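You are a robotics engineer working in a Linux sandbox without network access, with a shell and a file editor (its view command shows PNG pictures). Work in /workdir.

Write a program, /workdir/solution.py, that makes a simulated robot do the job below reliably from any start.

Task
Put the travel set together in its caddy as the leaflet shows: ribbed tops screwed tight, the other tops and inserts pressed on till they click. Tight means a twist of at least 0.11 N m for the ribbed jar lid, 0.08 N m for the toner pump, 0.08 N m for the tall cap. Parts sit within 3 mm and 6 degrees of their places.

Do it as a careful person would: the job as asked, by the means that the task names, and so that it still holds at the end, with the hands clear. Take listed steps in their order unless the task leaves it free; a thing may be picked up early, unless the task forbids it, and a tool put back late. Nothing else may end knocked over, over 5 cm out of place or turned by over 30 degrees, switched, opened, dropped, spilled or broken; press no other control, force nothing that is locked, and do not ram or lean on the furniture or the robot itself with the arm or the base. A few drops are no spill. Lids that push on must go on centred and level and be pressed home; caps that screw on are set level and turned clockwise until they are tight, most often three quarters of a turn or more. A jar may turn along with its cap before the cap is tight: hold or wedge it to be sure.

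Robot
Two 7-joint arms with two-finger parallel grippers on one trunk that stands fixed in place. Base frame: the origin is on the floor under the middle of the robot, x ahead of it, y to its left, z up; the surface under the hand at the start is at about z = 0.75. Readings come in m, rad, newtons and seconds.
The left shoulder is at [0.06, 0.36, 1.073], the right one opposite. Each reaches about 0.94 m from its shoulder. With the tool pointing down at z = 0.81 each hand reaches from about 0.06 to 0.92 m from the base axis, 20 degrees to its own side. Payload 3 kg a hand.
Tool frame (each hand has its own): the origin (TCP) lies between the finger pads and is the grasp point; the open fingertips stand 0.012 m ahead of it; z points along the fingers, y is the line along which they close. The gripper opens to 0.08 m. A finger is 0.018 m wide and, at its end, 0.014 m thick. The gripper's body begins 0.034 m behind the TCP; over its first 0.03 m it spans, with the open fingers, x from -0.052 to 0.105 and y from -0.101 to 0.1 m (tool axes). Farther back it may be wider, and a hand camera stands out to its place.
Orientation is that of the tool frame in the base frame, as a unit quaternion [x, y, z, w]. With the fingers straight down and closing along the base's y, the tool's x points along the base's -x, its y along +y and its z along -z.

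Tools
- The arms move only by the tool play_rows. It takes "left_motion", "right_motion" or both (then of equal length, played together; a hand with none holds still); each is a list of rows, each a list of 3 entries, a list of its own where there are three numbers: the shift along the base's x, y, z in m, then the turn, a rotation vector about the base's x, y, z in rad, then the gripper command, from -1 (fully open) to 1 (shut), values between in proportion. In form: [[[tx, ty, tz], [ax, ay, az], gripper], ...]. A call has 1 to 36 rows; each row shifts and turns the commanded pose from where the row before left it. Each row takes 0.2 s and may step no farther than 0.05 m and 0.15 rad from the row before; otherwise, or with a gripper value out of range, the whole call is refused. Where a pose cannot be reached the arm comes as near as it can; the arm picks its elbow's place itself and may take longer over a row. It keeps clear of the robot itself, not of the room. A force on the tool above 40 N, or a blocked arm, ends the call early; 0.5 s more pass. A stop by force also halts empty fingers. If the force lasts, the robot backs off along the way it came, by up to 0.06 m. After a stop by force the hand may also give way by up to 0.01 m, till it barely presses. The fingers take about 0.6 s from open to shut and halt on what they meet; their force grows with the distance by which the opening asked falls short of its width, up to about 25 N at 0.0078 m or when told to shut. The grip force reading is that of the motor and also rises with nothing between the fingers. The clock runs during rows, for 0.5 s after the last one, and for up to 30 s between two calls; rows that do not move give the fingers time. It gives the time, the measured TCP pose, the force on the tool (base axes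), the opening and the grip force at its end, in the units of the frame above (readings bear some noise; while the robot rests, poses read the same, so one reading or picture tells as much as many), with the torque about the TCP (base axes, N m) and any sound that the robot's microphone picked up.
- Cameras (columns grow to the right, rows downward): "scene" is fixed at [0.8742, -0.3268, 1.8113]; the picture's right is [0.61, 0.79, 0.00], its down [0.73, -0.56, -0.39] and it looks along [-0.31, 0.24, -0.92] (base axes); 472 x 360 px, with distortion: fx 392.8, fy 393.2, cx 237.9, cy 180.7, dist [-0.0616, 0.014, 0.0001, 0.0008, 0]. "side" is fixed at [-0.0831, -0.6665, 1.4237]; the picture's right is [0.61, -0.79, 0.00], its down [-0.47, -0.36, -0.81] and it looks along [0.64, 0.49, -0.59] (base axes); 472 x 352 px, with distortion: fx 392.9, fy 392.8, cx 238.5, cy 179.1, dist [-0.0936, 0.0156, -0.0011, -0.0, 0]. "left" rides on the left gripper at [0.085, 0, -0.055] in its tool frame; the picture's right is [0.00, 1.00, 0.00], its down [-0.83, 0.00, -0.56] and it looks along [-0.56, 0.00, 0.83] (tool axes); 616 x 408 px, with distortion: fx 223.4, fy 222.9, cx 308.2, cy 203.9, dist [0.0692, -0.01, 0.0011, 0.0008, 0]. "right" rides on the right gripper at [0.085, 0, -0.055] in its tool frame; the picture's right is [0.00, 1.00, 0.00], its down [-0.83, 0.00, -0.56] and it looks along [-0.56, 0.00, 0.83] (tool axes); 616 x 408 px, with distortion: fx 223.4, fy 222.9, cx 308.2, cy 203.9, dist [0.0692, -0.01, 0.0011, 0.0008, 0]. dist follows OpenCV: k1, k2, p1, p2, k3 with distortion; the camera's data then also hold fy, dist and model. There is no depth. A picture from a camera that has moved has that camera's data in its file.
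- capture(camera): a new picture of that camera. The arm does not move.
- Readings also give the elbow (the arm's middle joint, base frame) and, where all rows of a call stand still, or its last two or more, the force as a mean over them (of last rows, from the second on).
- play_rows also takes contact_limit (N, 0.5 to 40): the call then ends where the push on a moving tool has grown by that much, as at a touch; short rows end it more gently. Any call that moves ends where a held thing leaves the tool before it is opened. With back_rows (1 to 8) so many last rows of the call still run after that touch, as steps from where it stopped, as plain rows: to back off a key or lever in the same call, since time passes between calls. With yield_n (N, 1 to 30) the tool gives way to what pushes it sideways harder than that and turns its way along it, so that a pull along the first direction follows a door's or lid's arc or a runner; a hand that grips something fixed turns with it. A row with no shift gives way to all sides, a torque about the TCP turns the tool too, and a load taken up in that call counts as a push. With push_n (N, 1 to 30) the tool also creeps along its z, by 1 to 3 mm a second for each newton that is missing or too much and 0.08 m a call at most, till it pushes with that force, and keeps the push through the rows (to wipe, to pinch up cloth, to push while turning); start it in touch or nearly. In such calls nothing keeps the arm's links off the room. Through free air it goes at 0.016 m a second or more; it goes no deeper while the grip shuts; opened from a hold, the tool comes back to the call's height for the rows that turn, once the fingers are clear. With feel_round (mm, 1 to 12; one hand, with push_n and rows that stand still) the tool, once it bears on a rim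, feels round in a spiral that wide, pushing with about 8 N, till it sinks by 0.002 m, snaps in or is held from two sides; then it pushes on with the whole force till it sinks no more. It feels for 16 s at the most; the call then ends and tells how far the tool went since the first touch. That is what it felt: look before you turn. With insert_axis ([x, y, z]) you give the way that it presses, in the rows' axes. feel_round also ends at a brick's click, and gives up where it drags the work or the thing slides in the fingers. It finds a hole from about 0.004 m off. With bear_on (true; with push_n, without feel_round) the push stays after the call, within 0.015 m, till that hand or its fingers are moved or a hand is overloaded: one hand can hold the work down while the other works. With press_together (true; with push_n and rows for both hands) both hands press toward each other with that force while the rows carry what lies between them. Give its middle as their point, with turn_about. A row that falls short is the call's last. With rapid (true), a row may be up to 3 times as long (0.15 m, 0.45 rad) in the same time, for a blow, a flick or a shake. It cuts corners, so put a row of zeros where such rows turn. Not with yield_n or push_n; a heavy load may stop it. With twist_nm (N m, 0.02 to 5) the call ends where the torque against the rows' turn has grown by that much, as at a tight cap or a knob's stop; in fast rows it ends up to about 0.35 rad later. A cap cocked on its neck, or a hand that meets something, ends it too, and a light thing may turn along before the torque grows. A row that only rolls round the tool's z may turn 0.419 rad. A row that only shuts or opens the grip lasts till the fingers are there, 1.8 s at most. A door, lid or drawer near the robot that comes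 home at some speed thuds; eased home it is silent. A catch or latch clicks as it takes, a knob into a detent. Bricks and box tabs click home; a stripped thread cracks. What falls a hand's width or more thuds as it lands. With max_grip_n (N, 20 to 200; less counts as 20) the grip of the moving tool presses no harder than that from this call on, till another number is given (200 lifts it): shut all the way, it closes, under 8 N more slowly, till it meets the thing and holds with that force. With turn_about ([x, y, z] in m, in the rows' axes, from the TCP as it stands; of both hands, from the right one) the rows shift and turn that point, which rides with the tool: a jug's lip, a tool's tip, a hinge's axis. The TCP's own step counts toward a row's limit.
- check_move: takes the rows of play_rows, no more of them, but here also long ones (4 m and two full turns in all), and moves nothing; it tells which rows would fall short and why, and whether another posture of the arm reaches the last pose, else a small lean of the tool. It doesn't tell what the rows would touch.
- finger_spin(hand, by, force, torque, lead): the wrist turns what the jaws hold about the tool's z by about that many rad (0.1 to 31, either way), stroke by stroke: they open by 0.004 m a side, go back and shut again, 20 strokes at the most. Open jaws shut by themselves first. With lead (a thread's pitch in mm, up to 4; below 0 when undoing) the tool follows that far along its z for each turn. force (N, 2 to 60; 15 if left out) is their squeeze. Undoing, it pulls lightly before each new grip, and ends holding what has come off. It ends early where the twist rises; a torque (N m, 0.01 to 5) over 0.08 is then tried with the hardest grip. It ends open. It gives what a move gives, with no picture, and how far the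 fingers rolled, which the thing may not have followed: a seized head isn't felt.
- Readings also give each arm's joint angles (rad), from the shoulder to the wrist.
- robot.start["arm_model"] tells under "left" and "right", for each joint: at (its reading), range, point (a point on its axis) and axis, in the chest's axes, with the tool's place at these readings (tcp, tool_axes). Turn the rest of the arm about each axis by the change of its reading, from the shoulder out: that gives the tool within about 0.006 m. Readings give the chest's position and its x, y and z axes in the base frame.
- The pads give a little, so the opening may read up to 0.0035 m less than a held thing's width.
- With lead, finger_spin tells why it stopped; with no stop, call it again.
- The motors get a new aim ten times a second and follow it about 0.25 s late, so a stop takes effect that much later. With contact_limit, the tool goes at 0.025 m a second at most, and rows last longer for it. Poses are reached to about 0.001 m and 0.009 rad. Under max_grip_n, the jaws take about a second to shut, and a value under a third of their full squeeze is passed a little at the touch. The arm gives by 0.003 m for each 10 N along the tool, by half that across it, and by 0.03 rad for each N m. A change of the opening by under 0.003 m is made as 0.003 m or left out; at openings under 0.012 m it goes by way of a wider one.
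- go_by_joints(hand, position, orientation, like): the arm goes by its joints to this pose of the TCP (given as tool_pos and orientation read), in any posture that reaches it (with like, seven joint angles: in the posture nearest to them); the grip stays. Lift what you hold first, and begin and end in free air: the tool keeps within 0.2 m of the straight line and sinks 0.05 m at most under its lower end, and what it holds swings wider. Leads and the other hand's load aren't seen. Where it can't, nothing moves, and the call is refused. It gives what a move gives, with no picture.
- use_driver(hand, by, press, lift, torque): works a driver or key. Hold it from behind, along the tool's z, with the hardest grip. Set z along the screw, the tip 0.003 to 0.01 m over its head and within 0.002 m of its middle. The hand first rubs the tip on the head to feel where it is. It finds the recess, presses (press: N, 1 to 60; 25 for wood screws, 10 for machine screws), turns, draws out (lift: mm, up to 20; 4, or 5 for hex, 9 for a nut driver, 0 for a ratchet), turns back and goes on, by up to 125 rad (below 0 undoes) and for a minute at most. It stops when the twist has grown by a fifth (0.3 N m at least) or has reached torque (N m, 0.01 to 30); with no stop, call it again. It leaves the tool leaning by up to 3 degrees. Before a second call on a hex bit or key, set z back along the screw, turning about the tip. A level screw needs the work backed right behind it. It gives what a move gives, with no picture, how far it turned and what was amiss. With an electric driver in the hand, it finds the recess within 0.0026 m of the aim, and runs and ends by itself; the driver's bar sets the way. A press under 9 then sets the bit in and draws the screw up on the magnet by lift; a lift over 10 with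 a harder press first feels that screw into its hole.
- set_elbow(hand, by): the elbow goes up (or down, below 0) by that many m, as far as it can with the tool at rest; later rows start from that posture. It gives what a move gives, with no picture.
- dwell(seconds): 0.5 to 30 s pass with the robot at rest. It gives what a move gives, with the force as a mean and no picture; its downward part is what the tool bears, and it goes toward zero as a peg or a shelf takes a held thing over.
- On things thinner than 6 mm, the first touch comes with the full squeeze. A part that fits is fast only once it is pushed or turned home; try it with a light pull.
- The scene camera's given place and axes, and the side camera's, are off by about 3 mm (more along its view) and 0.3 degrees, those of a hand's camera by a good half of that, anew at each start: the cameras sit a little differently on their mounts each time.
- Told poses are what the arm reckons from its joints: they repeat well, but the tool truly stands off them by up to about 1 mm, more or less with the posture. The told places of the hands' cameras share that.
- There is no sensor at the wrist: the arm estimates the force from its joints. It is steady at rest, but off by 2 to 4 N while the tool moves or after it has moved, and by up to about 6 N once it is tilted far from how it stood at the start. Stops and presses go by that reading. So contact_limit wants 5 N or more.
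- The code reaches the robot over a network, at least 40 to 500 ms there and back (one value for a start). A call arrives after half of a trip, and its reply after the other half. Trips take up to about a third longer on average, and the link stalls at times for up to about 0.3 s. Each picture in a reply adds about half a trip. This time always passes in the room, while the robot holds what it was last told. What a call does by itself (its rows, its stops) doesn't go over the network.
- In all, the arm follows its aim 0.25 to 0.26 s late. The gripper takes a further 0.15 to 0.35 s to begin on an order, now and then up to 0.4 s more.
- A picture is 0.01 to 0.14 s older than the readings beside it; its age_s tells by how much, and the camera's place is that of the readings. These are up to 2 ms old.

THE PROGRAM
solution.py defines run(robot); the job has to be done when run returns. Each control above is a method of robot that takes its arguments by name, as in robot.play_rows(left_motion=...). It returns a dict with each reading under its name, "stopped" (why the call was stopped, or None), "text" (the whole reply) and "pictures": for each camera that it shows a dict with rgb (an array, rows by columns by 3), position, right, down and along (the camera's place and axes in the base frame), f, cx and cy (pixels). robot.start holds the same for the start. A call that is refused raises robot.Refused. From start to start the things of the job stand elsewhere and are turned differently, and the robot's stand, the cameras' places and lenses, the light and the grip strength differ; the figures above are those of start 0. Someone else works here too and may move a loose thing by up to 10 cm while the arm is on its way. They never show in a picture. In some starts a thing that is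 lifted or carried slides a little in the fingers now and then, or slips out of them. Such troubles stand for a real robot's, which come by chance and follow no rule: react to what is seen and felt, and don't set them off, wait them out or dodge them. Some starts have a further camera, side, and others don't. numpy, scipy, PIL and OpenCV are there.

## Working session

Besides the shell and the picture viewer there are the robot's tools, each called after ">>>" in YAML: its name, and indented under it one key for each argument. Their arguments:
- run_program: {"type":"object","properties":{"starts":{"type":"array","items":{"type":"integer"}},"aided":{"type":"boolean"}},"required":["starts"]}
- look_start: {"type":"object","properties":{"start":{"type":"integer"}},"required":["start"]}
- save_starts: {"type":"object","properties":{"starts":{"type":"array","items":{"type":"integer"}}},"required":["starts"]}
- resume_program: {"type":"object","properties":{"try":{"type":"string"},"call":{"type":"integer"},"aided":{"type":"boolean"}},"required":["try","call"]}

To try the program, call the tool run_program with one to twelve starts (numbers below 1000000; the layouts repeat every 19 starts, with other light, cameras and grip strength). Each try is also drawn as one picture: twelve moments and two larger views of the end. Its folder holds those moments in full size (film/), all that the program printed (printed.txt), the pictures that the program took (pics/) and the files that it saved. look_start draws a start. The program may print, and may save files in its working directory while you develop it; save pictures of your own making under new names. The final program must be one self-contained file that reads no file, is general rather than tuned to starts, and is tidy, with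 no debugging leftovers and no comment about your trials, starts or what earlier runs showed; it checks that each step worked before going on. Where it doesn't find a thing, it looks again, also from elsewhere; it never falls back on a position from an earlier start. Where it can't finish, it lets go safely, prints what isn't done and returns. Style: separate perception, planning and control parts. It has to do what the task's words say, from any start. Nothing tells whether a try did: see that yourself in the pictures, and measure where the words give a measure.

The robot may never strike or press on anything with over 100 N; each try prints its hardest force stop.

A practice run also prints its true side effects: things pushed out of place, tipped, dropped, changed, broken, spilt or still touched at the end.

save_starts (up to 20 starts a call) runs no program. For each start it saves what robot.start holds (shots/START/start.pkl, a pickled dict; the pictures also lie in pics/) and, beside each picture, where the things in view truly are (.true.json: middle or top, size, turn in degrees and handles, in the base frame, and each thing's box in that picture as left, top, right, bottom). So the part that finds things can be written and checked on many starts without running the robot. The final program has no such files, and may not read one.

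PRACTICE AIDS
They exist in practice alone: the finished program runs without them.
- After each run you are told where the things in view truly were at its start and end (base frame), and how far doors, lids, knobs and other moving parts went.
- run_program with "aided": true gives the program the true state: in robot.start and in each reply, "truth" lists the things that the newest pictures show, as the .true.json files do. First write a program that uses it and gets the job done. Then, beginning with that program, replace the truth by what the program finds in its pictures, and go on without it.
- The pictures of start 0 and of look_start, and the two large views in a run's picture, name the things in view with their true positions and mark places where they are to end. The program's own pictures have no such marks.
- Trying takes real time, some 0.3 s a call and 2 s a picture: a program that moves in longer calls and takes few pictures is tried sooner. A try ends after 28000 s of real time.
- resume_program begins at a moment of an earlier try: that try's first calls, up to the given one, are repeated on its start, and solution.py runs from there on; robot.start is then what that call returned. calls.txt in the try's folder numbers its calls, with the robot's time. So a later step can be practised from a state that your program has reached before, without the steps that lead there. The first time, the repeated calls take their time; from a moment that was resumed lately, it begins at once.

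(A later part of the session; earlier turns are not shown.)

View /workdir/tmp/c.png

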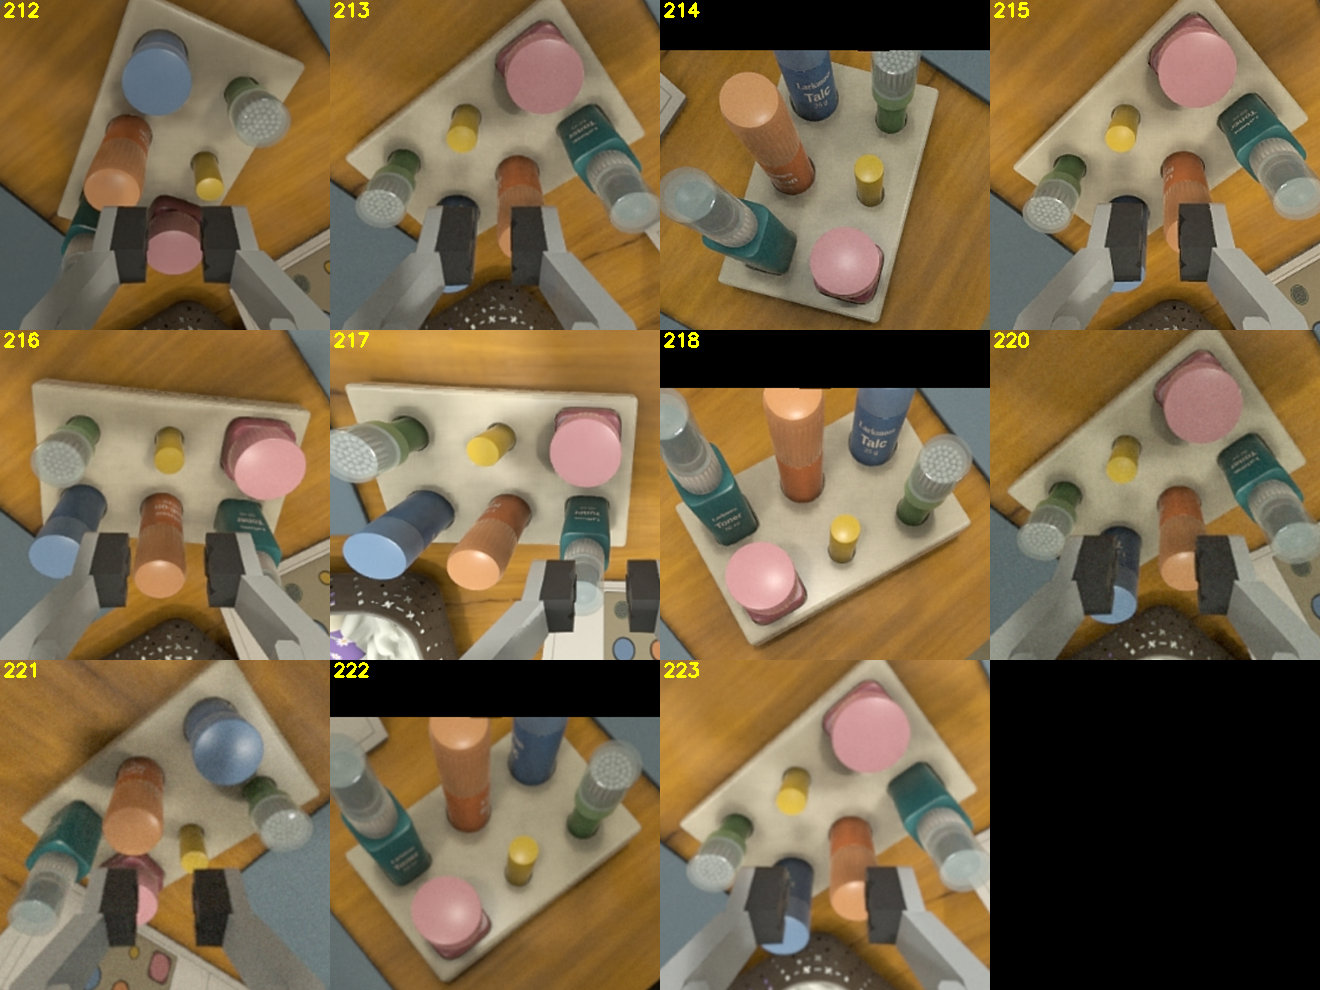

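```bash
cd /workdir && cat src/e2_assembler.py
```

```text
OVERVIEWS = {"right": [(0.34, -0.32), (0.5, -0.25)], "left": [(0.34, 0.24), (0.5, 0.15)]}
ROUND_A_MAT = [(-0.1, 0.13), (0.07, 0.1), (0.07, -0.1), (-0.1, -0.1), (-0.06, -0.26)]
ROUND_A_SPOT = [(-0.09, 0.08), (0.05, 0.0), (-0.09, -0.08)]
RIGHT_MAT_PARTS = {"roller ball", "talc shaker", "brush handle", "tall cap", "sifter", "brush head", "talc cap", "wide cover"}
MOVES, SETBACKS = 14, 5  # in one go at a part
PATIENCE = 3000  # s
STROKES = 140


class Assembler:
    """Does the job part by part, with one arm at work and the other parked."""

    def __init__(self, robot):
        chest = pose(np.array(robot.start["chest axes"]).T, robot.start["chest position"])
        self.arms = {hand: Arm(robot, hand) for hand in HANDS}
        self.scene, self.start_time = Scene(), robot.start["time_s"]
        self.observer, self.setbacks, self.failed_goes = Observer(self.scene), [], []
        self.planner = Planner(self.scene, {hand: Kinematics(robot.start["arm_model"][hand], chest) for hand in HANDS})

    # Getting about

    def go(self, arm, goal, bound_for=None):
        """Takes a hand to a pose, over the things on the table, in a posture that suits the pose it is bound for."""
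        route = self.planner.route(arm.hand, arm.posture, arm.aim, goal, arm.boxes, bound_for)
        if route is None:
            raise Setback(f"there is no way for the {arm.hand} hand")
        arm.parked = False
        if arm.move(*route.first) and route.posture is not None:
            self.swing(arm, route.posture, route.then[0])
            arm.move(*route.then)
        if arm.stopped or np.linalg.norm(arm.tool[:3, 3] - goal[:3, 3]) > 10 * MM:
            arm.back_out()
            raise Setback(f"the {arm.hand} hand did not get through")

    def swing(self, arm, posture, goal, splits=2):
        """Goes by the joints, in several parts if the robot finds no way for the whole."""
        if arm.swing(goal, posture):
            return
        if not splits:
            raise Setback(f"the {arm.hand} arm cannot change its posture")
        halfway = (arm.posture + posture) / 2
        self.swing(arm, halfway, self.planner.kinematics[arm.hand].tools(halfway)[0], splits - 1)
        self.swing(arm, posture, goal, splits - 1)

    def park(self, arm):
        if not arm.parked:
            self.go(arm, PARKED[arm.hand])
            arm.parked = True

    def use(self, hand):
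        """The arm of that hand, once the other one is out of its way."""
        self.park(self.arms[HANDS[hand == "left"]])
        return self.arms[hand]

    def nearest_first(self, place):
        return sorted(HANDS, key=lambda hand: np.linalg.norm(self.planner.kinematics[hand].points[0] - place))

    # Looking

    def look_from(self, arm, goal, bound_for=None):
        self.go(arm, goal, bound_for)
        return arm.look()

    def look_around(self, arm, centre, places):
        """Pictures from above the places, which are given from a centre, outward being the hand's own side."""
        views, centre = [], np.array([*centre[:2], TABLE])
        for ahead, outward in places:
            offset = np.array([ahead, outward if arm.hand == "left" else -outward, 0])
            goal = self.planner.viewpoint(arm.hand, arm.posture, centre + offset + 0.24 * UP, centre + offset * [0, 0.7, 0])
            if goal is not None:
                views.append(self.look_from(arm, goal))
        return views

    def look_from_aside(self, arm, hover, target, boxes, bound_for=None):
        """A picture of a target from beside a hover pose, in a list that is empty if there is no room for that."""
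        aside = self.planner.second_view(arm.hand, hover, target, boxes, bound_for)
        return [] if aside is None else [self.look_from(arm, aside, bound_for)]

    def inspect(self, arm, name, tool, hover, target, opening):
        """On the way to a tool pose, pictures of a target: from aside, and from the hover pose with that opening."""
        views = self.look_from_aside(arm, hover, target, np.vstack([arm.boxes, hull(opening)]), tool)
        arm.opening = opening
        views.append(self.look_from(arm, hover, tool))
        self.observer.check_neighbours(views, name)
        return views

    def overview(self):
        """Finds the fixtures roughly, from high above, and returns each hand's pictures."""
        views = {hand: [] for hand in HANDS}
        for attempt in range(2):
            for hand, places in OVERVIEWS.items():
                arm, axes = self.use(hand), pointing_down(0, 10 * DEG)
                arm.opening = 0.08
                eye = np.array([*places[attempt], 1.17])
                views[hand].append(self.look_from(arm, pose(axes, eye - axes @ CAMERA_MOUNT[:3, 3])))
                arm.calibrate(views[hand])
            if self.observer.find_fixtures(views["left"] + views["right"]):
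                return views
        raise Setback("the caddy, the mats or the leaflet are not to be seen")

    def survey(self):
        """Finds everything on the table. Each part is looked for round its usual mat first."""
        views = self.overview()
        for hand in HANDS:
            views[hand] += self.look_around(self.use(hand), self.scene.poses[f"{hand} mat"][:3, 3], ROUND_A_MAT)
            self.arms[hand].calibrate(views[hand])
        self.observer.find_fixtures(views["left"] + views["right"])
        for hand, (_, mat) in zip(HANDS, self.scene.mats):
            names = [name for name in self.scene.agenda if (name in RIGHT_MAT_PARTS) == (hand == "right") and name not in UNITS]
            self.observer.find_parts(names, views[hand], mat[:3, 3], 0.25)
        return True

    def search(self, name):
        """Looks for a missing part: first where it was last seen, then over both mats, at last on its own seat."""
        place = self.scene.missing[name]
        near, far = self.nearest_first(place)
        rounds = [(near, place, ROUND_A_SPOT, 0.2)]
        rounds += [(hand, self.scene.poses[f"{hand} mat"][:3, 3], ROUND_A_MAT, 0.35) for hand in (near, far)]
        for hand, centre, places, reach in rounds:
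            views = self.look_around(self.use(hand), centre, places)
            if views:
                self.observer.check_neighbours(views)
                self.observer.find_parts(list(self.scene.missing), views, centre, reach)
            if name in self.scene.poses:
                return
        if STEPS[name].onto in ("caddy", *self.scene.placed):
            views = self.look_closely(apply(self.scene.seat(name), SHAPES[name].heart), 0.06 * level(np.pi / 2))
            if views:
                self.observer.measure_seated(name, views)
        self.scene.missing.pop(name, None)

    def look_closely(self, target, offset):
        """Pictures of a target from two places, which lie by that offset to either side of it."""
        arm, views = self.use(self.nearest_first(target)[0]), []
        for way in (-1, 1):
            goal = self.planner.viewpoint(arm.hand, arm.posture, target + way * offset + 0.14 * UP, target)
            if goal is not None:
                views.append(self.look_from(arm, goal))
        return views

    def look_into(self, name):
        """Looks at a lying cap from both ends to see which of them is open."""
        T = self.scene.poses[name]
        views = self.look_closely(apply(T, SHAPES[name].heart), 0.11 * level(heading(T[:3, 2])))
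        if views and self.observer.confirm(name, views):
            self.observer.orient(name, views)

    def check_well(self, name):
        """Looks whether the parts in a well still stand in it. If they don't, they are to be looked for."""
        scene, stack = self.scene, self.scene.stack(name)
        for way in (90, 0):
            target = scene.poses[stack[0]][:3, 3] + stacked(stack).heart
            views = self.look_closely(target, 0.07 * level(way * DEG))
            if not views or self.observer.follow_socket(name, "seat", views):
                return True
            self.observer.find_caddy(views + self.look_around(self.use(self.nearest_first(target)[0]), target, ROUND_A_SPOT))
        scene.lose_stack(stack)
        return False

    def check_set(self):
        """Looks the caddy over, and tells whether all that was put in it still stands there."""
        centre = self.scene.poses["caddy"][:3, 3]
        views = self.look_around(self.use(self.nearest_first(centre)[0]), centre, ROUND_A_SPOT)
        bases = [name for name in self.scene.placed if name in WELLS]
        return all([views and self.observer.follow_socket(name, "seat", views) or self.check_well(name) for name in bases])

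    # Picking and placing

    def approach(self, plan, opening):
        """Brings a hand to a part as planned, if a close look shows the part where it was thought to be.

        Returns the arm and the tool pose, adjusted to what was seen."""
        arm, name, shape = self.use(plan.hand), plan.name, SHAPES[plan.name]
        expected = self.scene.poses[name]
        views = self.inspect(arm, name, plan.tool, backed_off(plan.tool, standoff(name)), apply(expected, shape.heart), opening)
        if not self.observer.confirm(name, views) or self.scene.missing:
            raise Surprise(f"the {', '.join(self.scene.missing)} has been moved")
        tool = self.scene.poses[name] @ inverse(expected) @ plan.tool
        if apart(shape, self.scene.poses[name], expected) > 12 * MM or not self.planner.still_fits(name, tool, opening):
            raise Surprise(f"the {name} is not quite where it seemed to be")
        arm.move(backed_off(tool, standoff(name)), tool, contact_limit=TOUCH + 1)
        if np.linalg.norm(arm.tool[:3, 3] - tool[:3, 3]) > 3 * MM:
            arm.move(backed_off(tool, standoff(name)))
            raise Setback(f"the fingers met something on their way to the {name}")
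        return arm, tool

    def pick(self, plan):
        """Takes a part up, and returns the arm that holds it."""
        name, opening = plan.name, self.planner.opening(plan.name, plan.tool, plan.grip.width)
        arm, tool = self.approach(plan, opening)
        if not arm.hold(name, plan.grip.displaced(inverse(arm.tool) @ tool)):
            arm.set_opening(opening)
            arm.move(backed_off(tool, standoff(name)))
            raise Setback(f"the fingers did not get hold of the {name}")
        lift = self.planner.lift(name, self.scene.poses[name])
        del self.scene.poses[name]
        arm.move(raised(arm.aim, lift), step=0.015)
        return arm

    def shove(self, plan):
        """Pushes a part along. It then has to be found anew."""
        arm, tool = self.approach(plan, 0.0)
        arm.move(shifted(tool, plan.shift), step=4 * MM, contact_limit=TOUCH + 3)
        clear = shifted(arm.aim, -4 * MM * unit(plan.shift))
        self.scene.lose(plan.name, apply(self.scene.poses[plan.name], SHAPES[plan.name].heart) + clear[:3, 3] - tool[:3, 3])
        arm.move(clear, backed_off(clear, standoff(plan.name)), step=0.025)

    def release_pose(self, arm, goals):
        tool = self.planner.release(arm.hand, arm.posture, arm.load, arm.grip, goals)
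        if tool is None:
            raise Setback(f"the {arm.load} cannot be brought to its place as it is held")
        return tool

    def check_grip(self, arm, view):
        arm.grip = Grip(self.observer.grip_seen(arm.load, arm.grip.pose, view), arm.grip.width)

    def leave(self, arm, name, T):
        """Lets go of a part, which then has that pose, draws the hand back and feels whether it has clung to a pad."""
        width = arm.grip.width
        self.scene.put(name, T)
        for tries_left in (2, 1, 0):
            arm.let_go(self.planner.opening(name, arm.tool, width, WIDE_PLAY))
            start = arm.aim
            arm.move(backed_off(start, standoff(name)), step=0.025)
            if not (tries_left and arm.meets(width)):
                break
            arm.move(start, contact_limit=TOUCH)

    def set_down(self, arm, goals):
        """Stands or lays the held part on the table."""
        name = arm.load
        for _ in range(2):
            grip, tool = arm.grip.pose, self.release_pose(arm, goals)
            self.check_grip(arm, self.look_from(arm, raised(tool, 0.03), tool))
            if turn_between(arm.grip.pose, grip) < 4 * DEG:
                break
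        T = tool @ grip
        tool = shifted(tool, T[:3, 3] - (tool @ arm.grip.pose)[:3, 3])
        arm.move(raised(tool, 8 * MM), contact_limit=TOUCH)
        if not arm.stopped:
            arm.move(raised(tool, -MM), step=1.5 * MM, contact_limit=TOUCH)
        self.leave(arm, name, settled(SHAPES[name], T, self.scene.mats, np.inf))

    def find_socket(self, arm, kind):
        """Hovers over the socket of the held part, measures both, and returns the tool pose that seats the part."""
        name, shape = arm.load, SHAPES[arm.load]
        for _ in range(4):
            grip, depth = arm.grip.pose, self.scene.depth(name, kind)
            tool = self.release_pose(arm, self.planner.socket(name, kind))
            expected = tool @ grip
            views = self.inspect(arm, name, tool, raised(tool, depth + HOVER), expected[:3, 3] + depth * UP, 0.0)
            self.check_grip(arm, views[-1])
            if self.observer.follow_socket(name, kind, views):
                if turn_between(arm.grip.pose, grip) < 6 * DEG:
                    return aligned(shape, self.scene.socket(name, kind), expected) @ inverse(arm.grip.pose)
            elif kind != "stand":
                self.observer.find_caddy(self.look_around(arm, expected[:3, 3], ROUND_A_SPOT) or views)
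        if kind != "stand" and self.scene.stack(name):
            self.scene.lose_stack(self.scene.stack(name))
        raise Setback(f"the place for the {name} is not to be seen")

    def feel_in(self, arm, rest, overrun, tolerance):
        """Lowers the held part to its rest, and tells how far short of that it stopped.

        While it stops on a rim, it is set down again a little to each side in turn, and at last in the middle."""
        asides = [shifted(rest, spread * MM * level(heading(rest[:3, 0]) + way * DEG))
                  for spread in (0.9, 1.7) for way in (0, 180, 60, 240, 120, 300)]
        for count, goal in enumerate([rest, *asides, rest]):
            if count:
                above = raised(arm.aim, 1.5 * MM + max(GIVE * arm.force[2], 0))
                arm.move(above, raised(goal, above[2, 3] - goal[2, 3]))
            arm.move(raised(goal, -overrun), step=(2.5 if arm.aim[2, 3] > rest[2, 3] + 0.03 else 1.5) * MM, contact_limit=TOUCH)
            short = arm.tool[2, 3] - rest[2, 3]
            if arm.clicked or short < tolerance:
                break
        return short

    def insert(self, arm, kind):
        """Brings the held part into its socket until it rests there, on its catch or on its thread.

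        Returns the height of the TCP at which the part is right home. A screw top that seems to stand high on its
        neck is let go and looked at, since lifting it would take the bottle along if it has caught after all."""
        name, step = arm.load, STEPS[arm.load]
        travel, fit = (step.travel, step.fit) if kind == "seat" else (8 * MM, "loose")
        for _ in range(2):
            tool, depth = self.find_socket(arm, kind), self.scene.depth(name, kind)
            arm.move(raised(tool, depth + 0.02), raised(tool, depth + 5 * MM), step=0.015)
            arm.clicked = False
            overrun, tolerance = (MM, 0.35 * (depth - travel)) if fit == "loose" else (3 * MM, min(2 * MM, (depth - travel) / 2))
            short = self.feel_in(arm, raised(tool, travel), overrun, tolerance)
            upside_down = SHAPES[name].clear and short > depth - travel - 4 * MM
            if fit == "click" and short >= tolerance and not upside_down:
                arm.press((12, 18), max(tool[2, 3], arm.tool[2, 3] - travel) - MM)
            if arm.clicked or short < tolerance:
                return tool[2, 3]
            if fit == "screw" and short < depth - travel - 4 * MM:
                self.leave(arm, name, self.scene.seat(name))
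                self.look_at_seat(arm, name)
                raise Surprise(f"the {name} stands high on its neck")
            arm.move(raised(arm.aim, arm.tool[2, 3] + depth + 0.01 - arm.aim[2, 3]), step=0.015)
            if upside_down:
                arm.grip = Grip(flipped(SHAPES[name], arm.grip.pose), arm.grip.width)
                raise Surprise(f"the {name} is upside down")
        raise Setback(f"the {name} does not go in")

    # Making fast

    def click_on(self, arm, name, home):
        """Presses a part home, first in the grip and then with the shut fingertips, and tells whether it clicked."""
        seat = self.scene.seat(name)
        arm.press((12, 19, 25), home - MM)
        self.leave(arm, name, seat)
        if not arm.clicked:
            tips = apply(seat, [0, 0, SHAPES[name].height]) + 12 * MM * UP
            arm.set_opening(0.0)
            arm.move(pose(pointing_down(heading(-arm.tool[:3, 0])), tips + (STEPS[name].travel + 6 * MM) * UP), step=0.02)
            arm.press((25, 34), tips[2] - MM)
            arm.move(raised(arm.aim, 0.035))
        return arm.clicked

    def grip_seated(self, arm, name, foot):
        """Grips a cap in the caddy whose foot is at that place."""
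        tool, width = pose(pointing_down(heading(-arm.aim[:3, 0])), foot + STEPS[name].hold * UP), STEPS[name].width
        if arm.width < width:
            arm.set_opening(self.planner.opening(name, tool, width))
        arm.move(raised(tool, max(arm.aim[2, 3] - tool[2, 3], 0)), tool, contact_limit=TOUCH + 1)
        if not arm.hold(name, standing_grips(name, True)[0]):
            arm.set_opening(width + FINGER_PLAY)
            arm.move(raised(arm.aim, standoff(name)), step=0.025)
            self.scene.lose(name, foot)
            raise Setback(f"the fingers lost the {name}")

    def regrip(self, arm, name, foot, back):
        """Opens the fingers round a cap, turns them back by an angle and grips it again. Returns the angle reached."""
        arm.let_go(self.planner.opening(name, arm.tool, arm.grip.width, WIDE_PLAY))
        arm.set_opening(arm.grip.width + FINGER_PLAY)
        back = arm.twist(back, foot, 0.14)
        self.grip_seated(arm, name, foot)
        return back

    def screw_on(self, arm, name, run):
        """Turns a cap clockwise, briskly for the run and then in short steps, and tells whether it came tight.

        A push keeps the caddy from turning along, and a round bottle until its thread is at its end. Such a bottle is
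        then turned on until the fingers have room to open wide."""
        step, seat = STEPS[name], self.scene.seat(name)
        thread, axis, square = 2 * np.pi * step.turns, seat[:3, 3], SHAPES[step.onto].square
        stride, options = (10 * DEG, dict(push_n=12, max_grip_n=24)) if square else (30 * DEG, dict(push_n=16))
        ahead, behind = self.planner.turning_range(arm.hand, arm.posture, arm.tool, name)
        turned, feel = 0.0, ThreadFeel()
        for _ in range(STROKES):
            roomy = square or self.planner.opening(name, arm.tool, step.width, WIDE_PLAY) > step.width + 0.8 * WIDE_PLAY
            if feel.tight and roomy or turned > 2 * thread + np.pi:
                break
            if ahead < stride * (1 if feel.height else 2):
                foot = axis + step.travel * max(1 - turned / thread, 0) * UP
                back = self.regrip(arm, name, foot, min(behind, max(run - turned, 0) + 20 * stride))
                ahead, behind, feel.height = ahead + back, behind - back, None
            if turned < run - stride:
                done = -arm.twist(-min(ahead, run - turned), axis, 0.14, push_n=7, twist_nm=0.3)
                run = run * (not arm.stopped)
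            else:
                done = -arm.twist(-min(ahead, stride), axis, 0.09, **options)
                feel.note(done, arm.tool[2, 3], arm.torque[2], square)
            turned, ahead, behind = turned + done, ahead - done, behind + done
        self.leave(arm, name, seat)
        return feel.tight

    def square_up(self, arm, name):
        """Turns a square bottle by its cap from the stop at which screwing has left it to the middle of its well's play."""
        scene, bottle, askew = self.scene, STEPS[name].onto, -WELL_PLAY
        for _ in range(2):
            seat = scene.seat(name)
            self.grip_seated(arm, name, seat[:3, 3])
            arm.twist(-askew, seat[:3, 3], 0.03)
            self.leave(arm, name, seat)
            scene.carry(scene.stack(name), scene.seat(bottle))
            self.observer.follow_socket(name, "seat", [arm.look()])
            askew = wrapped(heading(scene.poses[bottle][:3, 0]) - heading(scene.poses["caddy"][:3, 0]), np.pi / 2)
            if abs(askew) < 3.5 * DEG:
                break

    def look_at_seat(self, arm, name):
        """Looks at a part that has been put on its seat, if need be from a second side. Notes where it is."""
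        hover, views = arm.aim, [arm.look()]
        self.observer.measure_seated(name, views)
        if not self.scene.on_seat(name):
            self.observer.measure_seated(name, views + self.look_from_aside(arm, hover, self.scene.seat(name)[:3, 3], arm.boxes))
            self.go(arm, hover)

    def screw_home(self, arm, name):
        """Screws a cap on, and once more if it is then seen to stand too high. Tells whether it came tight."""
        tight = self.screw_on(arm, name, 2 * np.pi * STEPS[name].turns - 35 * DEG)
        self.look_at_seat(arm, name)
        if self.scene.on_socket(name) and not self.scene.on_seat(name):
            self.grip_seated(arm, name, self.scene.poses[name][:3, 3])
            tight = self.screw_on(arm, name, 0)
        return tight and (name in self.scene.missing or self.scene.on_socket(name))

    def fasten(self, arm, name, home):
        """Lets the inserted part go or makes it fast. It counts as placed if it is heard, felt or seen to be so."""
        scene, step = self.scene, STEPS[name]
        if step.fit == "screw":
            sure = self.screw_home(arm, name)
        elif step.fit == "click":
            sure = self.click_on(arm, name, home)
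            if not sure:
                self.look_at_seat(arm, name)
        else:
            self.leave(arm, name, scene.seat(name))
            self.look_at_seat(arm, name)
            sure = scene.on_seat(name)
        if not sure:
            if step.fit == "loose" or not scene.on_socket(name):
                raise Setback(f"the {name} is not in its place")
            scene.doubtful.append(name)
        unseen = name in scene.missing
        scene.settle(name)
        if unseen:
            self.check_well(name)
        elif step.fit == "screw" and SHAPES[step.onto].square:
            self.square_up(arm, name)

    def fasten_where_it_is(self, plan):
        """Makes a part fast that already rests on its catch or its thread; lifting it might take its carrier along."""
        name, seat = plan.name, self.scene.seat(plan.name)
        arm, _ = self.approach(plan, self.planner.opening(name, plan.tool, plan.grip.width))
        self.grip_seated(arm, name, np.r_[seat[:2, 3], self.scene.poses[name][2, 3]])
        self.fasten(arm, name, seat[2, 3] + STEPS[name].hold)

    # The job

    def deliver(self, arm, goals):
        """Takes the held part to one of the goals."""
        name, kind = arm.load, goals.kind
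        if kind == "floor":
            self.set_down(arm, goals)
        elif kind == "seat":
            self.fasten(arm, name, self.insert(arm, kind))
        else:
            self.insert(arm, kind)
            self.leave(arm, name, self.scene.socket(name, kind))

    def put_aside(self, arm):
        """Puts the held part where it can well be taken anew; failing that, on any free spot."""
        name = arm.load
        for goals in itertools.chain(self.planner.rests(name), [None]):
            goals = goals or self.planner.rests_as_held(name, (arm.aim @ arm.grip.pose)[:3, :3])
            if self.planner.release(arm.hand, arm.posture, name, arm.grip, goals) is not None:
                self.attempt(self.deliver, arm, goals)
            if not arm.load:
                break

    def lower(self, arm):
        """The last resort for freeing a hand: the part is let go on whatever is under it."""
        start = arm.aim
        arm.move(raised(start, TABLE - start[2, 3]), step=5 * MM, contact_limit=TOUCH)
        self.scene.lose(arm.load, arm.tool[:3, 3])
        arm.let_go(min(arm.grip.width + FINGER_PLAY, 0.08))
        arm.move(start)

    def free_hands(self):
        for arm, means in itertools.product(self.arms.values(), (self.put_aside, self.put_aside, self.lower)):
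            if arm.load:
                self.attempt(means, arm)

    def attempt(self, action, *arguments):
        """Does something that may go wrong in any way, and returns its result, or None if it did go wrong."""
        try:
            return action(*arguments)
        except Exception as setback:
            print(f"Setback: {setback}.")
            if isinstance(setback, Slip):
                self.scene.lose(setback.name, setback.place)

    def carry_out(self, plan):
        scene, name, shape = self.scene, plan.name, SHAPES[plan.name]
        if name not in scene.loose:
            scene.loosen(name)
        if shape.bore and not shape.clear and lies(scene.poses[name]) and name not in scene.oriented:
            self.look_into(name)
        elif isinstance(plan, Shove):
            self.shove(plan)
        elif plan.goals.kind == "seat" and STEPS[name].fit != "loose" and scene.on_socket(name):
            self.fasten_where_it_is(plan)
        else:
            self.deliver(self.pick(plan), plan.goals)

    def advance(self, name):
        """Does the next thing on the way to placing a part, and tells whether there was one. Failed plans are noted."""
        scene = self.scene
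        if name not in scene.poses and name not in scene.missing:
            scene.lose(name, scene.poses["right mat" if name in RIGHT_MAT_PARTS else "left mat"][:3, 3])
        while scene.missing:
            self.search(next(iter(scene.missing)))
        plan = name in scene.poses and self.planner.next_move(name, name in self.failed_goes)
        try:
            if plan:
                self.carry_out(plan)
        except Setback as setback:
            self.setbacks.append(plan.name)
            if not isinstance(setback, Surprise) or self.setbacks.count(plan.name) > 2:
                self.planner.failures.append(plan)
            raise
        return bool(plan)

    def due(self, name):
        """Whether a part is the next one that its well needs, and there is time left."""
        waiting = [other for other in self.scene.agenda if well_of(other) == well_of(name)]
        return [name] == waiting[:1] and max(arm.time for arm in self.arms.values()) - self.start_time < PATIENCE

    def pursue(self, name):
        """Works on a part until it is in place, there is nothing left to try or the setbacks pile up."""
        outcomes = []
        while self.due(name) and False not in outcomes and outcomes.count(None) < SETBACKS and len(outcomes) < MOVES:
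            outcomes.append(self.attempt(self.advance, name))
            self.free_hands()

    def place(self, name):
        """Places a part; if that does not succeed, the whole table is looked over anew for a second go."""
        self.pursue(name)
        if self.due(name):
            self.attempt(self.survey)
            self.pursue(name)

    def place_all(self):
        """Places the parts in the leaflet's order, and then comes back to those that gave trouble."""
        self.failed_goes = []
        while names := [name for name in self.scene.agenda if self.due(name) and self.failed_goes.count(name) < 3]:
            name = min(names, key=self.failed_goes.count)
            self.place(name)
            self.failed_goes += [name] * self.due(name)

    def work(self):
        """Surveys the table, puts the set together and looks it over; what has come out again is put back."""
        if any(self.attempt(self.survey) for _ in range(2)):
            for _ in range(3):
                self.place_all()
                if self.attempt(self.check_set) is not False:
                    break

    def finish(self):
        """Lets go of what is still held, takes the hands away and reports."""
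        self.free_hands()
        for arm in self.arms.values():
            self.attempt(self.park, arm)
        left_over = self.scene.agenda
        if left_over:
            print(f"Not done: {', '.join(left_over)}.")
        if self.scene.doubtful:
            print(f"In place, but not sure to be fast: {', '.join(self.scene.doubtful)}.")
        if not left_over and not self.scene.doubtful:
            print("The travel set is complete.")


def run(robot):
    assembler = Assembler(robot)
    try:
        assembler.work()
    finally:
        assembler.finish()
```

```bash
cd /workdir && ls runs/044_start219 | head -20; wc -l runs/044_start219/calls.txt; head -5 runs/044_start219/calls.txt | cut -c1-300; cat logv.py | head -60; cat src/c6_observer.py
```

```text
calls.txt
film
film.png
pics
printed.txt
solution.py
1343 runs/044_start219/calls.txt
1 5.1 s play_rows
2 7.1 s play_rows
3 7.3 s capture
4 10.5 s play_rows
5 14.4 s play_rows
from lib import *
use('a_','b1','b2','b3','b4','b5','c1','c2','c3','c4','c5','c6','d1','d2')
def rundir(r):
    if '_' in str(r):
        a,b=str(r).split('_'); return f'/workdir/runs/{int(a):03d}_start{b}'
    return glob.glob(f'/workdir/runs/{int(r):03d}_start*')[0]
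class Run:
    def __init__(s,r):
        s.dir=rundir(r); s.D=pickle.load(open(s.dir+'/log.pkl','rb')); s.log=s.D['log']
        fs=sorted((f for f in glob.glob(s.dir+'/pics/*.png') if int(f.split('/')[-1].split('_')[0])>0),key=lambda f:int(f.split('/')[-1].split('_')[0])); cs=[e['call'] for e in s.log if e['op']=='call' and e['name']=='capture']
        s.files=dict(zip(cs,fs[-len(cs):]))
    def view(s,v):
        _,i,h,op,tool,mount,gain,load=v; f=s.files[i]
        w=View(loadpic(f),h,op,mount,load and (SHAPES[load[0]],load[1])); w.tool=tool; w.gain=gain; w.index=i; return w
    def scene(s,e):
        S=Scene(); S.poses=dict(e['before']); S.placed=list(e['placed']); S.table=s.D['table']; S.bare=s.D['bare']; return S
    def ops(s,*names): return [e for e in s.log if e['op'] in names]
def tru(e,n):
    for t in e.get('truth') or []:
        if TRUE_NAME.get(t['name'],t['name'])==n: return t
def err(e,n,T):
    t=tru(e,n)
    if T is None: return 'none'
    c=apply(T,SHAPES[n].middle)
    return ('e=%s tilt %.0f/%d'%(((c-t['centre'])*1000).round(1),tilt_of(T)/DEG,t['tilt'])) if t else 'p=%s tilt %.0f'%((c*1000).round(),tilt_of(T)/DEG)
def tool_of(o,h): return pose(Rotation.from_quat(o[h+'_orientation']).as_matrix(),o[h+'_tool_pos'])
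def callstr(e):
    k=e['k']; o=e.get('reply')
    if o is None: return 'REFUSED %s %s'%(e['name'],e.get('refused'))
    if e['name']=='capture': return '%d capture'%e['call']
    h=k.get('hand') or ('left' if 'left_motion' in k else 'right'); T=tool_of(o,h); r=k.get(h+'_motion',[])
    return '%d t%.0f %s %s n%d d=%s %s-> %s yaw %.0f lean %.1f F=%s Mz %.2f w%.1f g%.0f %s %s'%(e['call'],o['time_s'],e['name'][:4],h[0],len(r),(np.sum([x[0] for x in r],0)*1000).round(1) if r else '',' '.join('%s=%s'%(a[:5],b) for a,b in k.items() if a in('contact_limit','push_n','twist_nm')),(T[:3,3]*1000).round(1),heading(-T[:3,0])/DEG,lean_of(T)/DEG,np.round(o[h+'_wrist_force']).astype(int),o[h+'_torque'][2],o[h+'_width']*1000,o[h+'_grasp_force'],(o['stopped'] or '')[:40],o.get('heard',''))
def line(e):
    op,a=e['op'],e.get('args'); r=e.get('result'); x=' ERR '+e['error'][:90] if 'error' in e else ''
    if op=='call': return '      '+callstr(e)
    head='%s t%.0f %s'%(e['call'],e['t'] or 0,op)
    if op=='confirm': n=a[0]; return '%s %s %s: %s -> %s'%(head,n,r,err(e,n,e['before'].get(n)),err(e,n,e['after'].get(n)))
    if op=='next_move': return '%s %s -> %s cpu %.0f'%(head,a[0],r and '%s %s lean %.0f w%.0f %s'%(r[1],r[2],lean_of(r[3])/DEG,r[5]*1000,r[6]),e['cpu'])
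    if op=='grip_seen': return '%s %s d=%s rot %.1f'%(head,a[0],((r-a[1])[:3,3]*1000).round(1),turn_between(r,a[1])/DEG)
    if op=='follow_socket':
        ch={n:((e['after'][n]-T)[:3,3]*1000).round(1) for n,T in e['before'].items() if n in('caddy','pump stand',carriers(a[0])[-1]) and n in e['after'] and differ(T,e['after'][n])}
        return '%s %s %s %s'%(head,a[0],r,' '.join('%s %s %s'%(n,d,err(e,n,e['after'][n])[:24] if tru(e,n) else '') for n,d in ch.items()))
    if op=='measure_seated': return '%s %s %s'%(head,a[0],err(e,a[0],e['after'].get(a[0])))
    if op=='print': return '%s %s'%(head,a[0])
    if op=='feel_in': return '%s short %s tol %.1f calls %d'%(head,r is not None and round(r*1000,1),a[3]*1000,e['call1']-e['call'])
    if op=='find_parts': return '%s %s'%(head,' | '.join('%s %s'%(n,err(e,n,e['after'].get(n))) for n in a[0] if len(a[0])<5 or n not in e['after'] or (tru(e,n) and np.abs(apply(e['after'][n],SHAPES[n].middle)-tru(e,n)['centre']).max()>0.003)))
    if op=='check_neighbours':
        gone=set(e['before'])-set(e['after']); return '%s %s'%(head,gone) if gone else None
    if op in('pick','find_socket','place','leave') and not x: return None
    return '%s %s %s%s (%.0fs)'%(head,[b for b in a if isinstance(b,str)],r if isinstance(r,(bool,np.bool_)) else '',x,(e['t1'] or 0)-(e['t'] or 0))
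if __name__=='__main__':
    R=Run(sys.argv[1]); lo,hi=(map(int,sys.argv[2:4]) if len(sys.argv)>3 else (0,1e9)); calls=len(sys.argv)>4
    for e in R.log:
        if lo<=(e.get('call') or lo)<=hi and (e['op']!='call' or calls or ('refused' in e and len(sys.argv)<4)):
            l=line(e)
            if l: print(l)
def backdrop_of(name):
    """The pale things before which a part is seen when it is over the caddy."""
    return ("caddy", "ball holder") if name == "roller ball" else ("caddy",)


class Observer:
    """Keeps the scene up to date from the pictures of the hands' cameras."""

    CLOSE = (9, 7, 5, 3, 2, 2)

    def __init__(self, scene):
        self.scene, self.random = scene, np.random.default_rng(0)

    def evidence(self, views, ignore=(), backdrop=()):
        """What the pictures show beyond the known things. Those of the backdrop count as mere ground."""
        evidence = Evidence(views, self.scene.table, ("wood", "mat", *(SHAPES[name].paint[0][0] for name in backdrop)))
        for shape, T in self.scene.things((*ignore, *backdrop)):
            evidence.explain(shape, T)
        return evidence

    def find_fixtures(self, views):
        """Finds the table, the two mats, what stands behind them and the caddy between them; tells if all were seen."""
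        scene, askew = self.scene, [-0.2, 0, 0.2]
        scene.table = find_table(views)
        evidence = Evidence(views, scene.table, ("wood",))
        fits = {name: find_standing(SHAPES[name], evidence, around([0.5, side], np.array([0.35, 0.3])), askew, self.random)
                for name, side in (("left mat", 0.3), ("right mat", -0.4))}
        middle = (fits["left mat"].pose[:2, 3] + fits["right mat"].pose[:2, 3]) / 2
        evidence = Evidence(views, scene.table)
        for name, area, yaws, lean in (("basket", around(middle + [0.325, -0.25], np.array([0.125, 0.25])), askew, 0),
                                       ("leaflet", around(middle + [0.275, 0.2], np.array([0.125, 0.3])), askew, LEAFLET_LEAN),
                                       ("caddy", around(middle, 0.2), CADDY_YAWS, 0)):
            fits[name] = find_standing(SHAPES[name], evidence, area, yaws, self.random, lean)
            evidence.explain(SHAPES[name], fits[name].pose)
        fits["pump stand"] = fit_pose(SHAPES["pump stand"], fits["left mat"].pose @ STAND_ON_MAT, views,
                                      stiffness([3 * MM, 3 * MM, MM], 0.002))
        if scene.placed:
            del fits["caddy"]
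        scene.poses.update({name: fit.pose for name, fit in fits.items()})
        scene.bare = bare_ground(views, scene.table, scene.mats)
        scene.clutter = clutter(*scene.bare, scene.poses["basket"])
        return all(fit.worth > 0.6 for name, fit in fits.items() if name not in ("basket", "pump stand"))

    def find_caddy(self, views):
        """Finds the caddy after it has been moved, and tells whether it was seen."""
        names = ("caddy", *self.scene.placed)
        area = around(self.scene.poses["caddy"][:3, 3], 0.15)
        fit = find_standing(SHAPES["caddy"], self.evidence(views, names), area, CADDY_YAWS, self.random)
        turned_round = self.scene.placed and fit.pose[:3, 0] @ self.scene.poses["caddy"][:3, 0] < 0
        if fit.worth > 0.6:
            self.scene.carry(names, fit.pose @ pose(turn(np.pi * UP)) if turned_round else fit.pose)
        return fit.worth > 0.6

    def find_part(self, name, evidence, centre, reach):
        """The best fit for a loose part round a point: on the table, or else on top of the caddy or over its own seat."""
        scene, step = self.scene, STEPS[name]
        others, seat = scene.things((name,)), scene.seat(name)[:3, 3]
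        fits = [find_loose(name, evidence, around(centre, reach, scene.table), LOW, others, scene.slabs, self.random)]
        if fits[0].worth < CONVINCING and floor_under(centre, scene.slabs, reach) > HIGH[0]:
            top = apply(scene.poses["caddy"], np.c_[around([0, 0], np.array([0.105, 0.068])), np.zeros(4)])
            evidence = self.evidence(evidence.views, (name,), backdrop_of(name))
            fits.append(find_loose(name, evidence, around(centre, reach, top[:, :2]), HIGH, others, scene.slabs, self.random))
            if step.onto in scene.placed and np.abs(seat - centre)[:2].max() < reach:
                perch = seat[2], seat[2] + step.travel + 6 * MM
                fits.append(find_loose(name, evidence, around(seat, 15 * MM), perch, others, (), self.random))
        return max(fits, key=lambda fit: fit.worth)

    def find_parts(self, names, views, centre, reach):
        """Looks for loose parts round a point. Those that are not seen for sure count as missing."""
        scene, evidence = self.scene, self.evidence(views, names)
        for name in names:
            scene.lose(name, scene.poses[name][:3, 3] if name in scene.poses else scene.missing.get(name, centre))
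        for name in sorted(names, key=LOOSE_ORDER.index):
            fit = self.find_part(name, evidence, centre, reach)
            if fit.worth > CREDIBLE:
                scene.put(name, fit.pose)
                evidence.explain(SHAPES[name], fit.pose)

    def confirm(self, name, views):
        """Measures a loose part closely, and tells whether the newest picture still shows it."""
        scene, shape = self.scene, SHAPES[name]
        others, before = scene.things((name,)), scene.poses[name]
        backdrop = backdrop_of(name) if apply(before, shape.cloud)[:, 2].min() > TABLE + 15 * MM else ()
        evidence, heart = self.evidence(views, (name,), backdrop), apply(before, shape.heart)
        fit = judged(evidence, shape, evidence.votes(shape), fit_loose(shape, before, views, others, scene.slabs, self.CLOSE))
        if fit.worth < PLAIN:
            afresh = self.find_part(name, self.evidence(views, (name,)), heart, 0.03)
            fit = afresh if afresh.worth > fit.worth + 0.15 else fit
        covered = coverage(self.evidence(views[-1:], (name,), backdrop), shape, fit.pose)
        unmoved = apart(shape, fit.pose, before) < 3 * MM and fit.support + 0.5 * covered > 0.55
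        if covered < -0.3 or not (unmoved or fit.worth > CREDIBLE):
            scene.lose(name, heart)
            return False
        reversed_cap = shape.bore and fit.pose[:3, 2] @ before[:3, 2] < -0.7
        scene.put(name, aligned(shape, flipped(shape, fit.pose) if reversed_cap else fit.pose, before))
        if shape.bore and not shape.clear and not lies(fit.pose):
            self.orient(name, views)
        return True

    def orient(self, name, views):
        """Turns the pose of a cap end for end if its top looks more open than its foot."""
        shape, T = SHAPES[name], self.scene.poses[name]
        foot, top = (openness(shape, T, views, self.scene.things((name,)), end) for end in (0, 1))
        self.scene.put(name, flipped(shape, T) if top > foot else T)
        self.scene.oriented.add(name)

    def check_neighbours(self, views, but=None):
        """Notes the loose parts near the camera as missing if their places are seen to be empty."""
        evidence = self.evidence(views[-1:])
        for name in set(self.scene.loose) - {but}:
            heart = apply(self.scene.poses[name], SHAPES[name].heart)
            if np.linalg.norm(heart - views[-1].eye) < 0.3 and coverage(evidence, SHAPES[name], self.scene.poses[name]) < -0.7:
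                self.scene.lose(name, heart)

    def follow(self, names, shape, prior, views, others, play):
        """Measures an upright thing that is about so near its prior pose, and moves those that ride on it along.

        Tells whether it was seen."""
        tie = stiffness([play, play, 0.7 * MM], [0.001, 0.001, 0.1])
        fits = [fit_pose(shape, prior, views, tie, others, reaches) for reaches in (self.CLOSE, self.CLOSE[3:])]
        fit = max(fits, key=lambda fit: fit.support - 0.05 * apart(shape, fit.pose, prior) / play)
        seen = fit.support > 0.33 and fit.points > 20 and apart(shape, fit.pose, prior) < 4 * play
        if seen:
            self.scene.carry(names, fit.pose)
        return seen

    def follow_fixture(self, name, riders, floor, views):
        T = upright(self.scene.poses[name])
        return self.follow((name, *riders), SHAPES[name], raised(T, floor - T[2, 3]), views, self.scene.things((name,)), 3 * MM)

    def follow_caddy(self, views):
        return self.follow_fixture("caddy", self.scene.placed, TABLE, views)

    def follow_socket(self, name, kind, views):
        """Measures where the socket of a part is now, and tells whether it was seen."""
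        scene, stack = self.scene, self.scene.stack(name)
        if kind == "stand":
            return self.follow_fixture("pump stand", (), MAT, views)
        caddy_seen = self.follow_caddy(views)
        if not (stack and caddy_seen):
            return caddy_seen
        prior = pose(upright(scene.poses[stack[0]])[:3, :3], scene.seat(stack[0])[:3, 3])
        scene.carry(stack, prior)
        return self.follow(stack, stacked(stack), prior, views, scene.things(stack), 1.2 * MM)

    def grip_seen(self, name, held, view):
        """The pose of a held part in the tool frame. It may have slid down, swung about the line between the pads,
        or sit cocked between them."""
        shape, close_up, bare = SHAPES[name], view.from_tool(), copy.copy(view)
        bare.load = None
        evidence = self.evidence([bare])
        votes, down = evidence.votes(shape), -view.tool[2, :3] * [1, 0, 1]

        def rated(T, cocking=0.003, swinging=0.003):
            tie = stiffness([2 * MM, 0.2 * MM, 3 * MM], [cocking, swinging, 0.003])
            fit = fit_pose(shape, T, [close_up], tie, (), (12, *self.CLOSE), pivot=inverse(T)[:3, 3] + PAD_MIDDLE * T[2, :3])
            unlikely, fit.pose = 0.4 * turn_between(fit.pose, held), view.tool @ fit.pose
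            judged(evidence, shape, votes, fit).worth -= unlikely
            return fit

        slid = [rated(shifted(held, slide * MM * down)) for slide in range(5, 26, 5)]
        swung = [rated(pose(turn([0, angle * DEG, 0]), slide * MM * down) @ held, swinging=0.15)
                 for angle in range(-75, 76, 15) for slide in (0, 7, 16)]
        cocked = [rated(shifted(turned_about(held, [side * DEG, angle * DEG, 0], PAD_MIDDLE * UP), slide * MM * down), 0.1, 0.15)
                  for side, angle, slide in [*itertools.product((-15, 15), range(-45, 46, 15), [0]),
                                             *itertools.product((-7, 7), [0], (0, 7, 16))]]
        best = rated(held)
        for fits, margin in [(slid, 0.17), (swung, 0.17), (cocked, 0.3)][:1 if name == "roller ball" else 3]:
            other = max(fits, key=lambda fit: fit.worth)
            distinct = apart(shape, other.pose, best.pose) > 4 * MM or turn_between(other.pose, best.pose) > 8 * DEG
            if other.worth > best.worth + (margin if distinct else 0.45):
                best = other
        seen = inverse(view.tool) @ best.pose
        return seen if best.support > 0.3 and apart(shape, seen, held) > 2 * MM else held

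    def measure_seated(self, name, views):
        """Measures a part that has been put on its seat. If it is not seen there, it counts as missing."""
        scene, shape = self.scene, SHAPES[name]
        scene.put(name, scene.seat(name))
        self.follow_socket(name, "seat", views)
        seat = scene.seat(name)
        fit = fit_pose(shape, seat, views, stiffness(2 * MM, [0.05, 0.05, 0.1]), scene.things((name,)), self.CLOSE)
        backdrop = backdrop_of(name) if name == "roller ball" else ()
        covered = coverage(self.evidence(views, carriers(name), backdrop), shape, fit.pose)
        if fit.support + 0.3 * covered > 0.4 and covered > -0.25:
            scene.put(name, fit.pose)
        else:
            scene.lose(name, seat[:3, 3])
```

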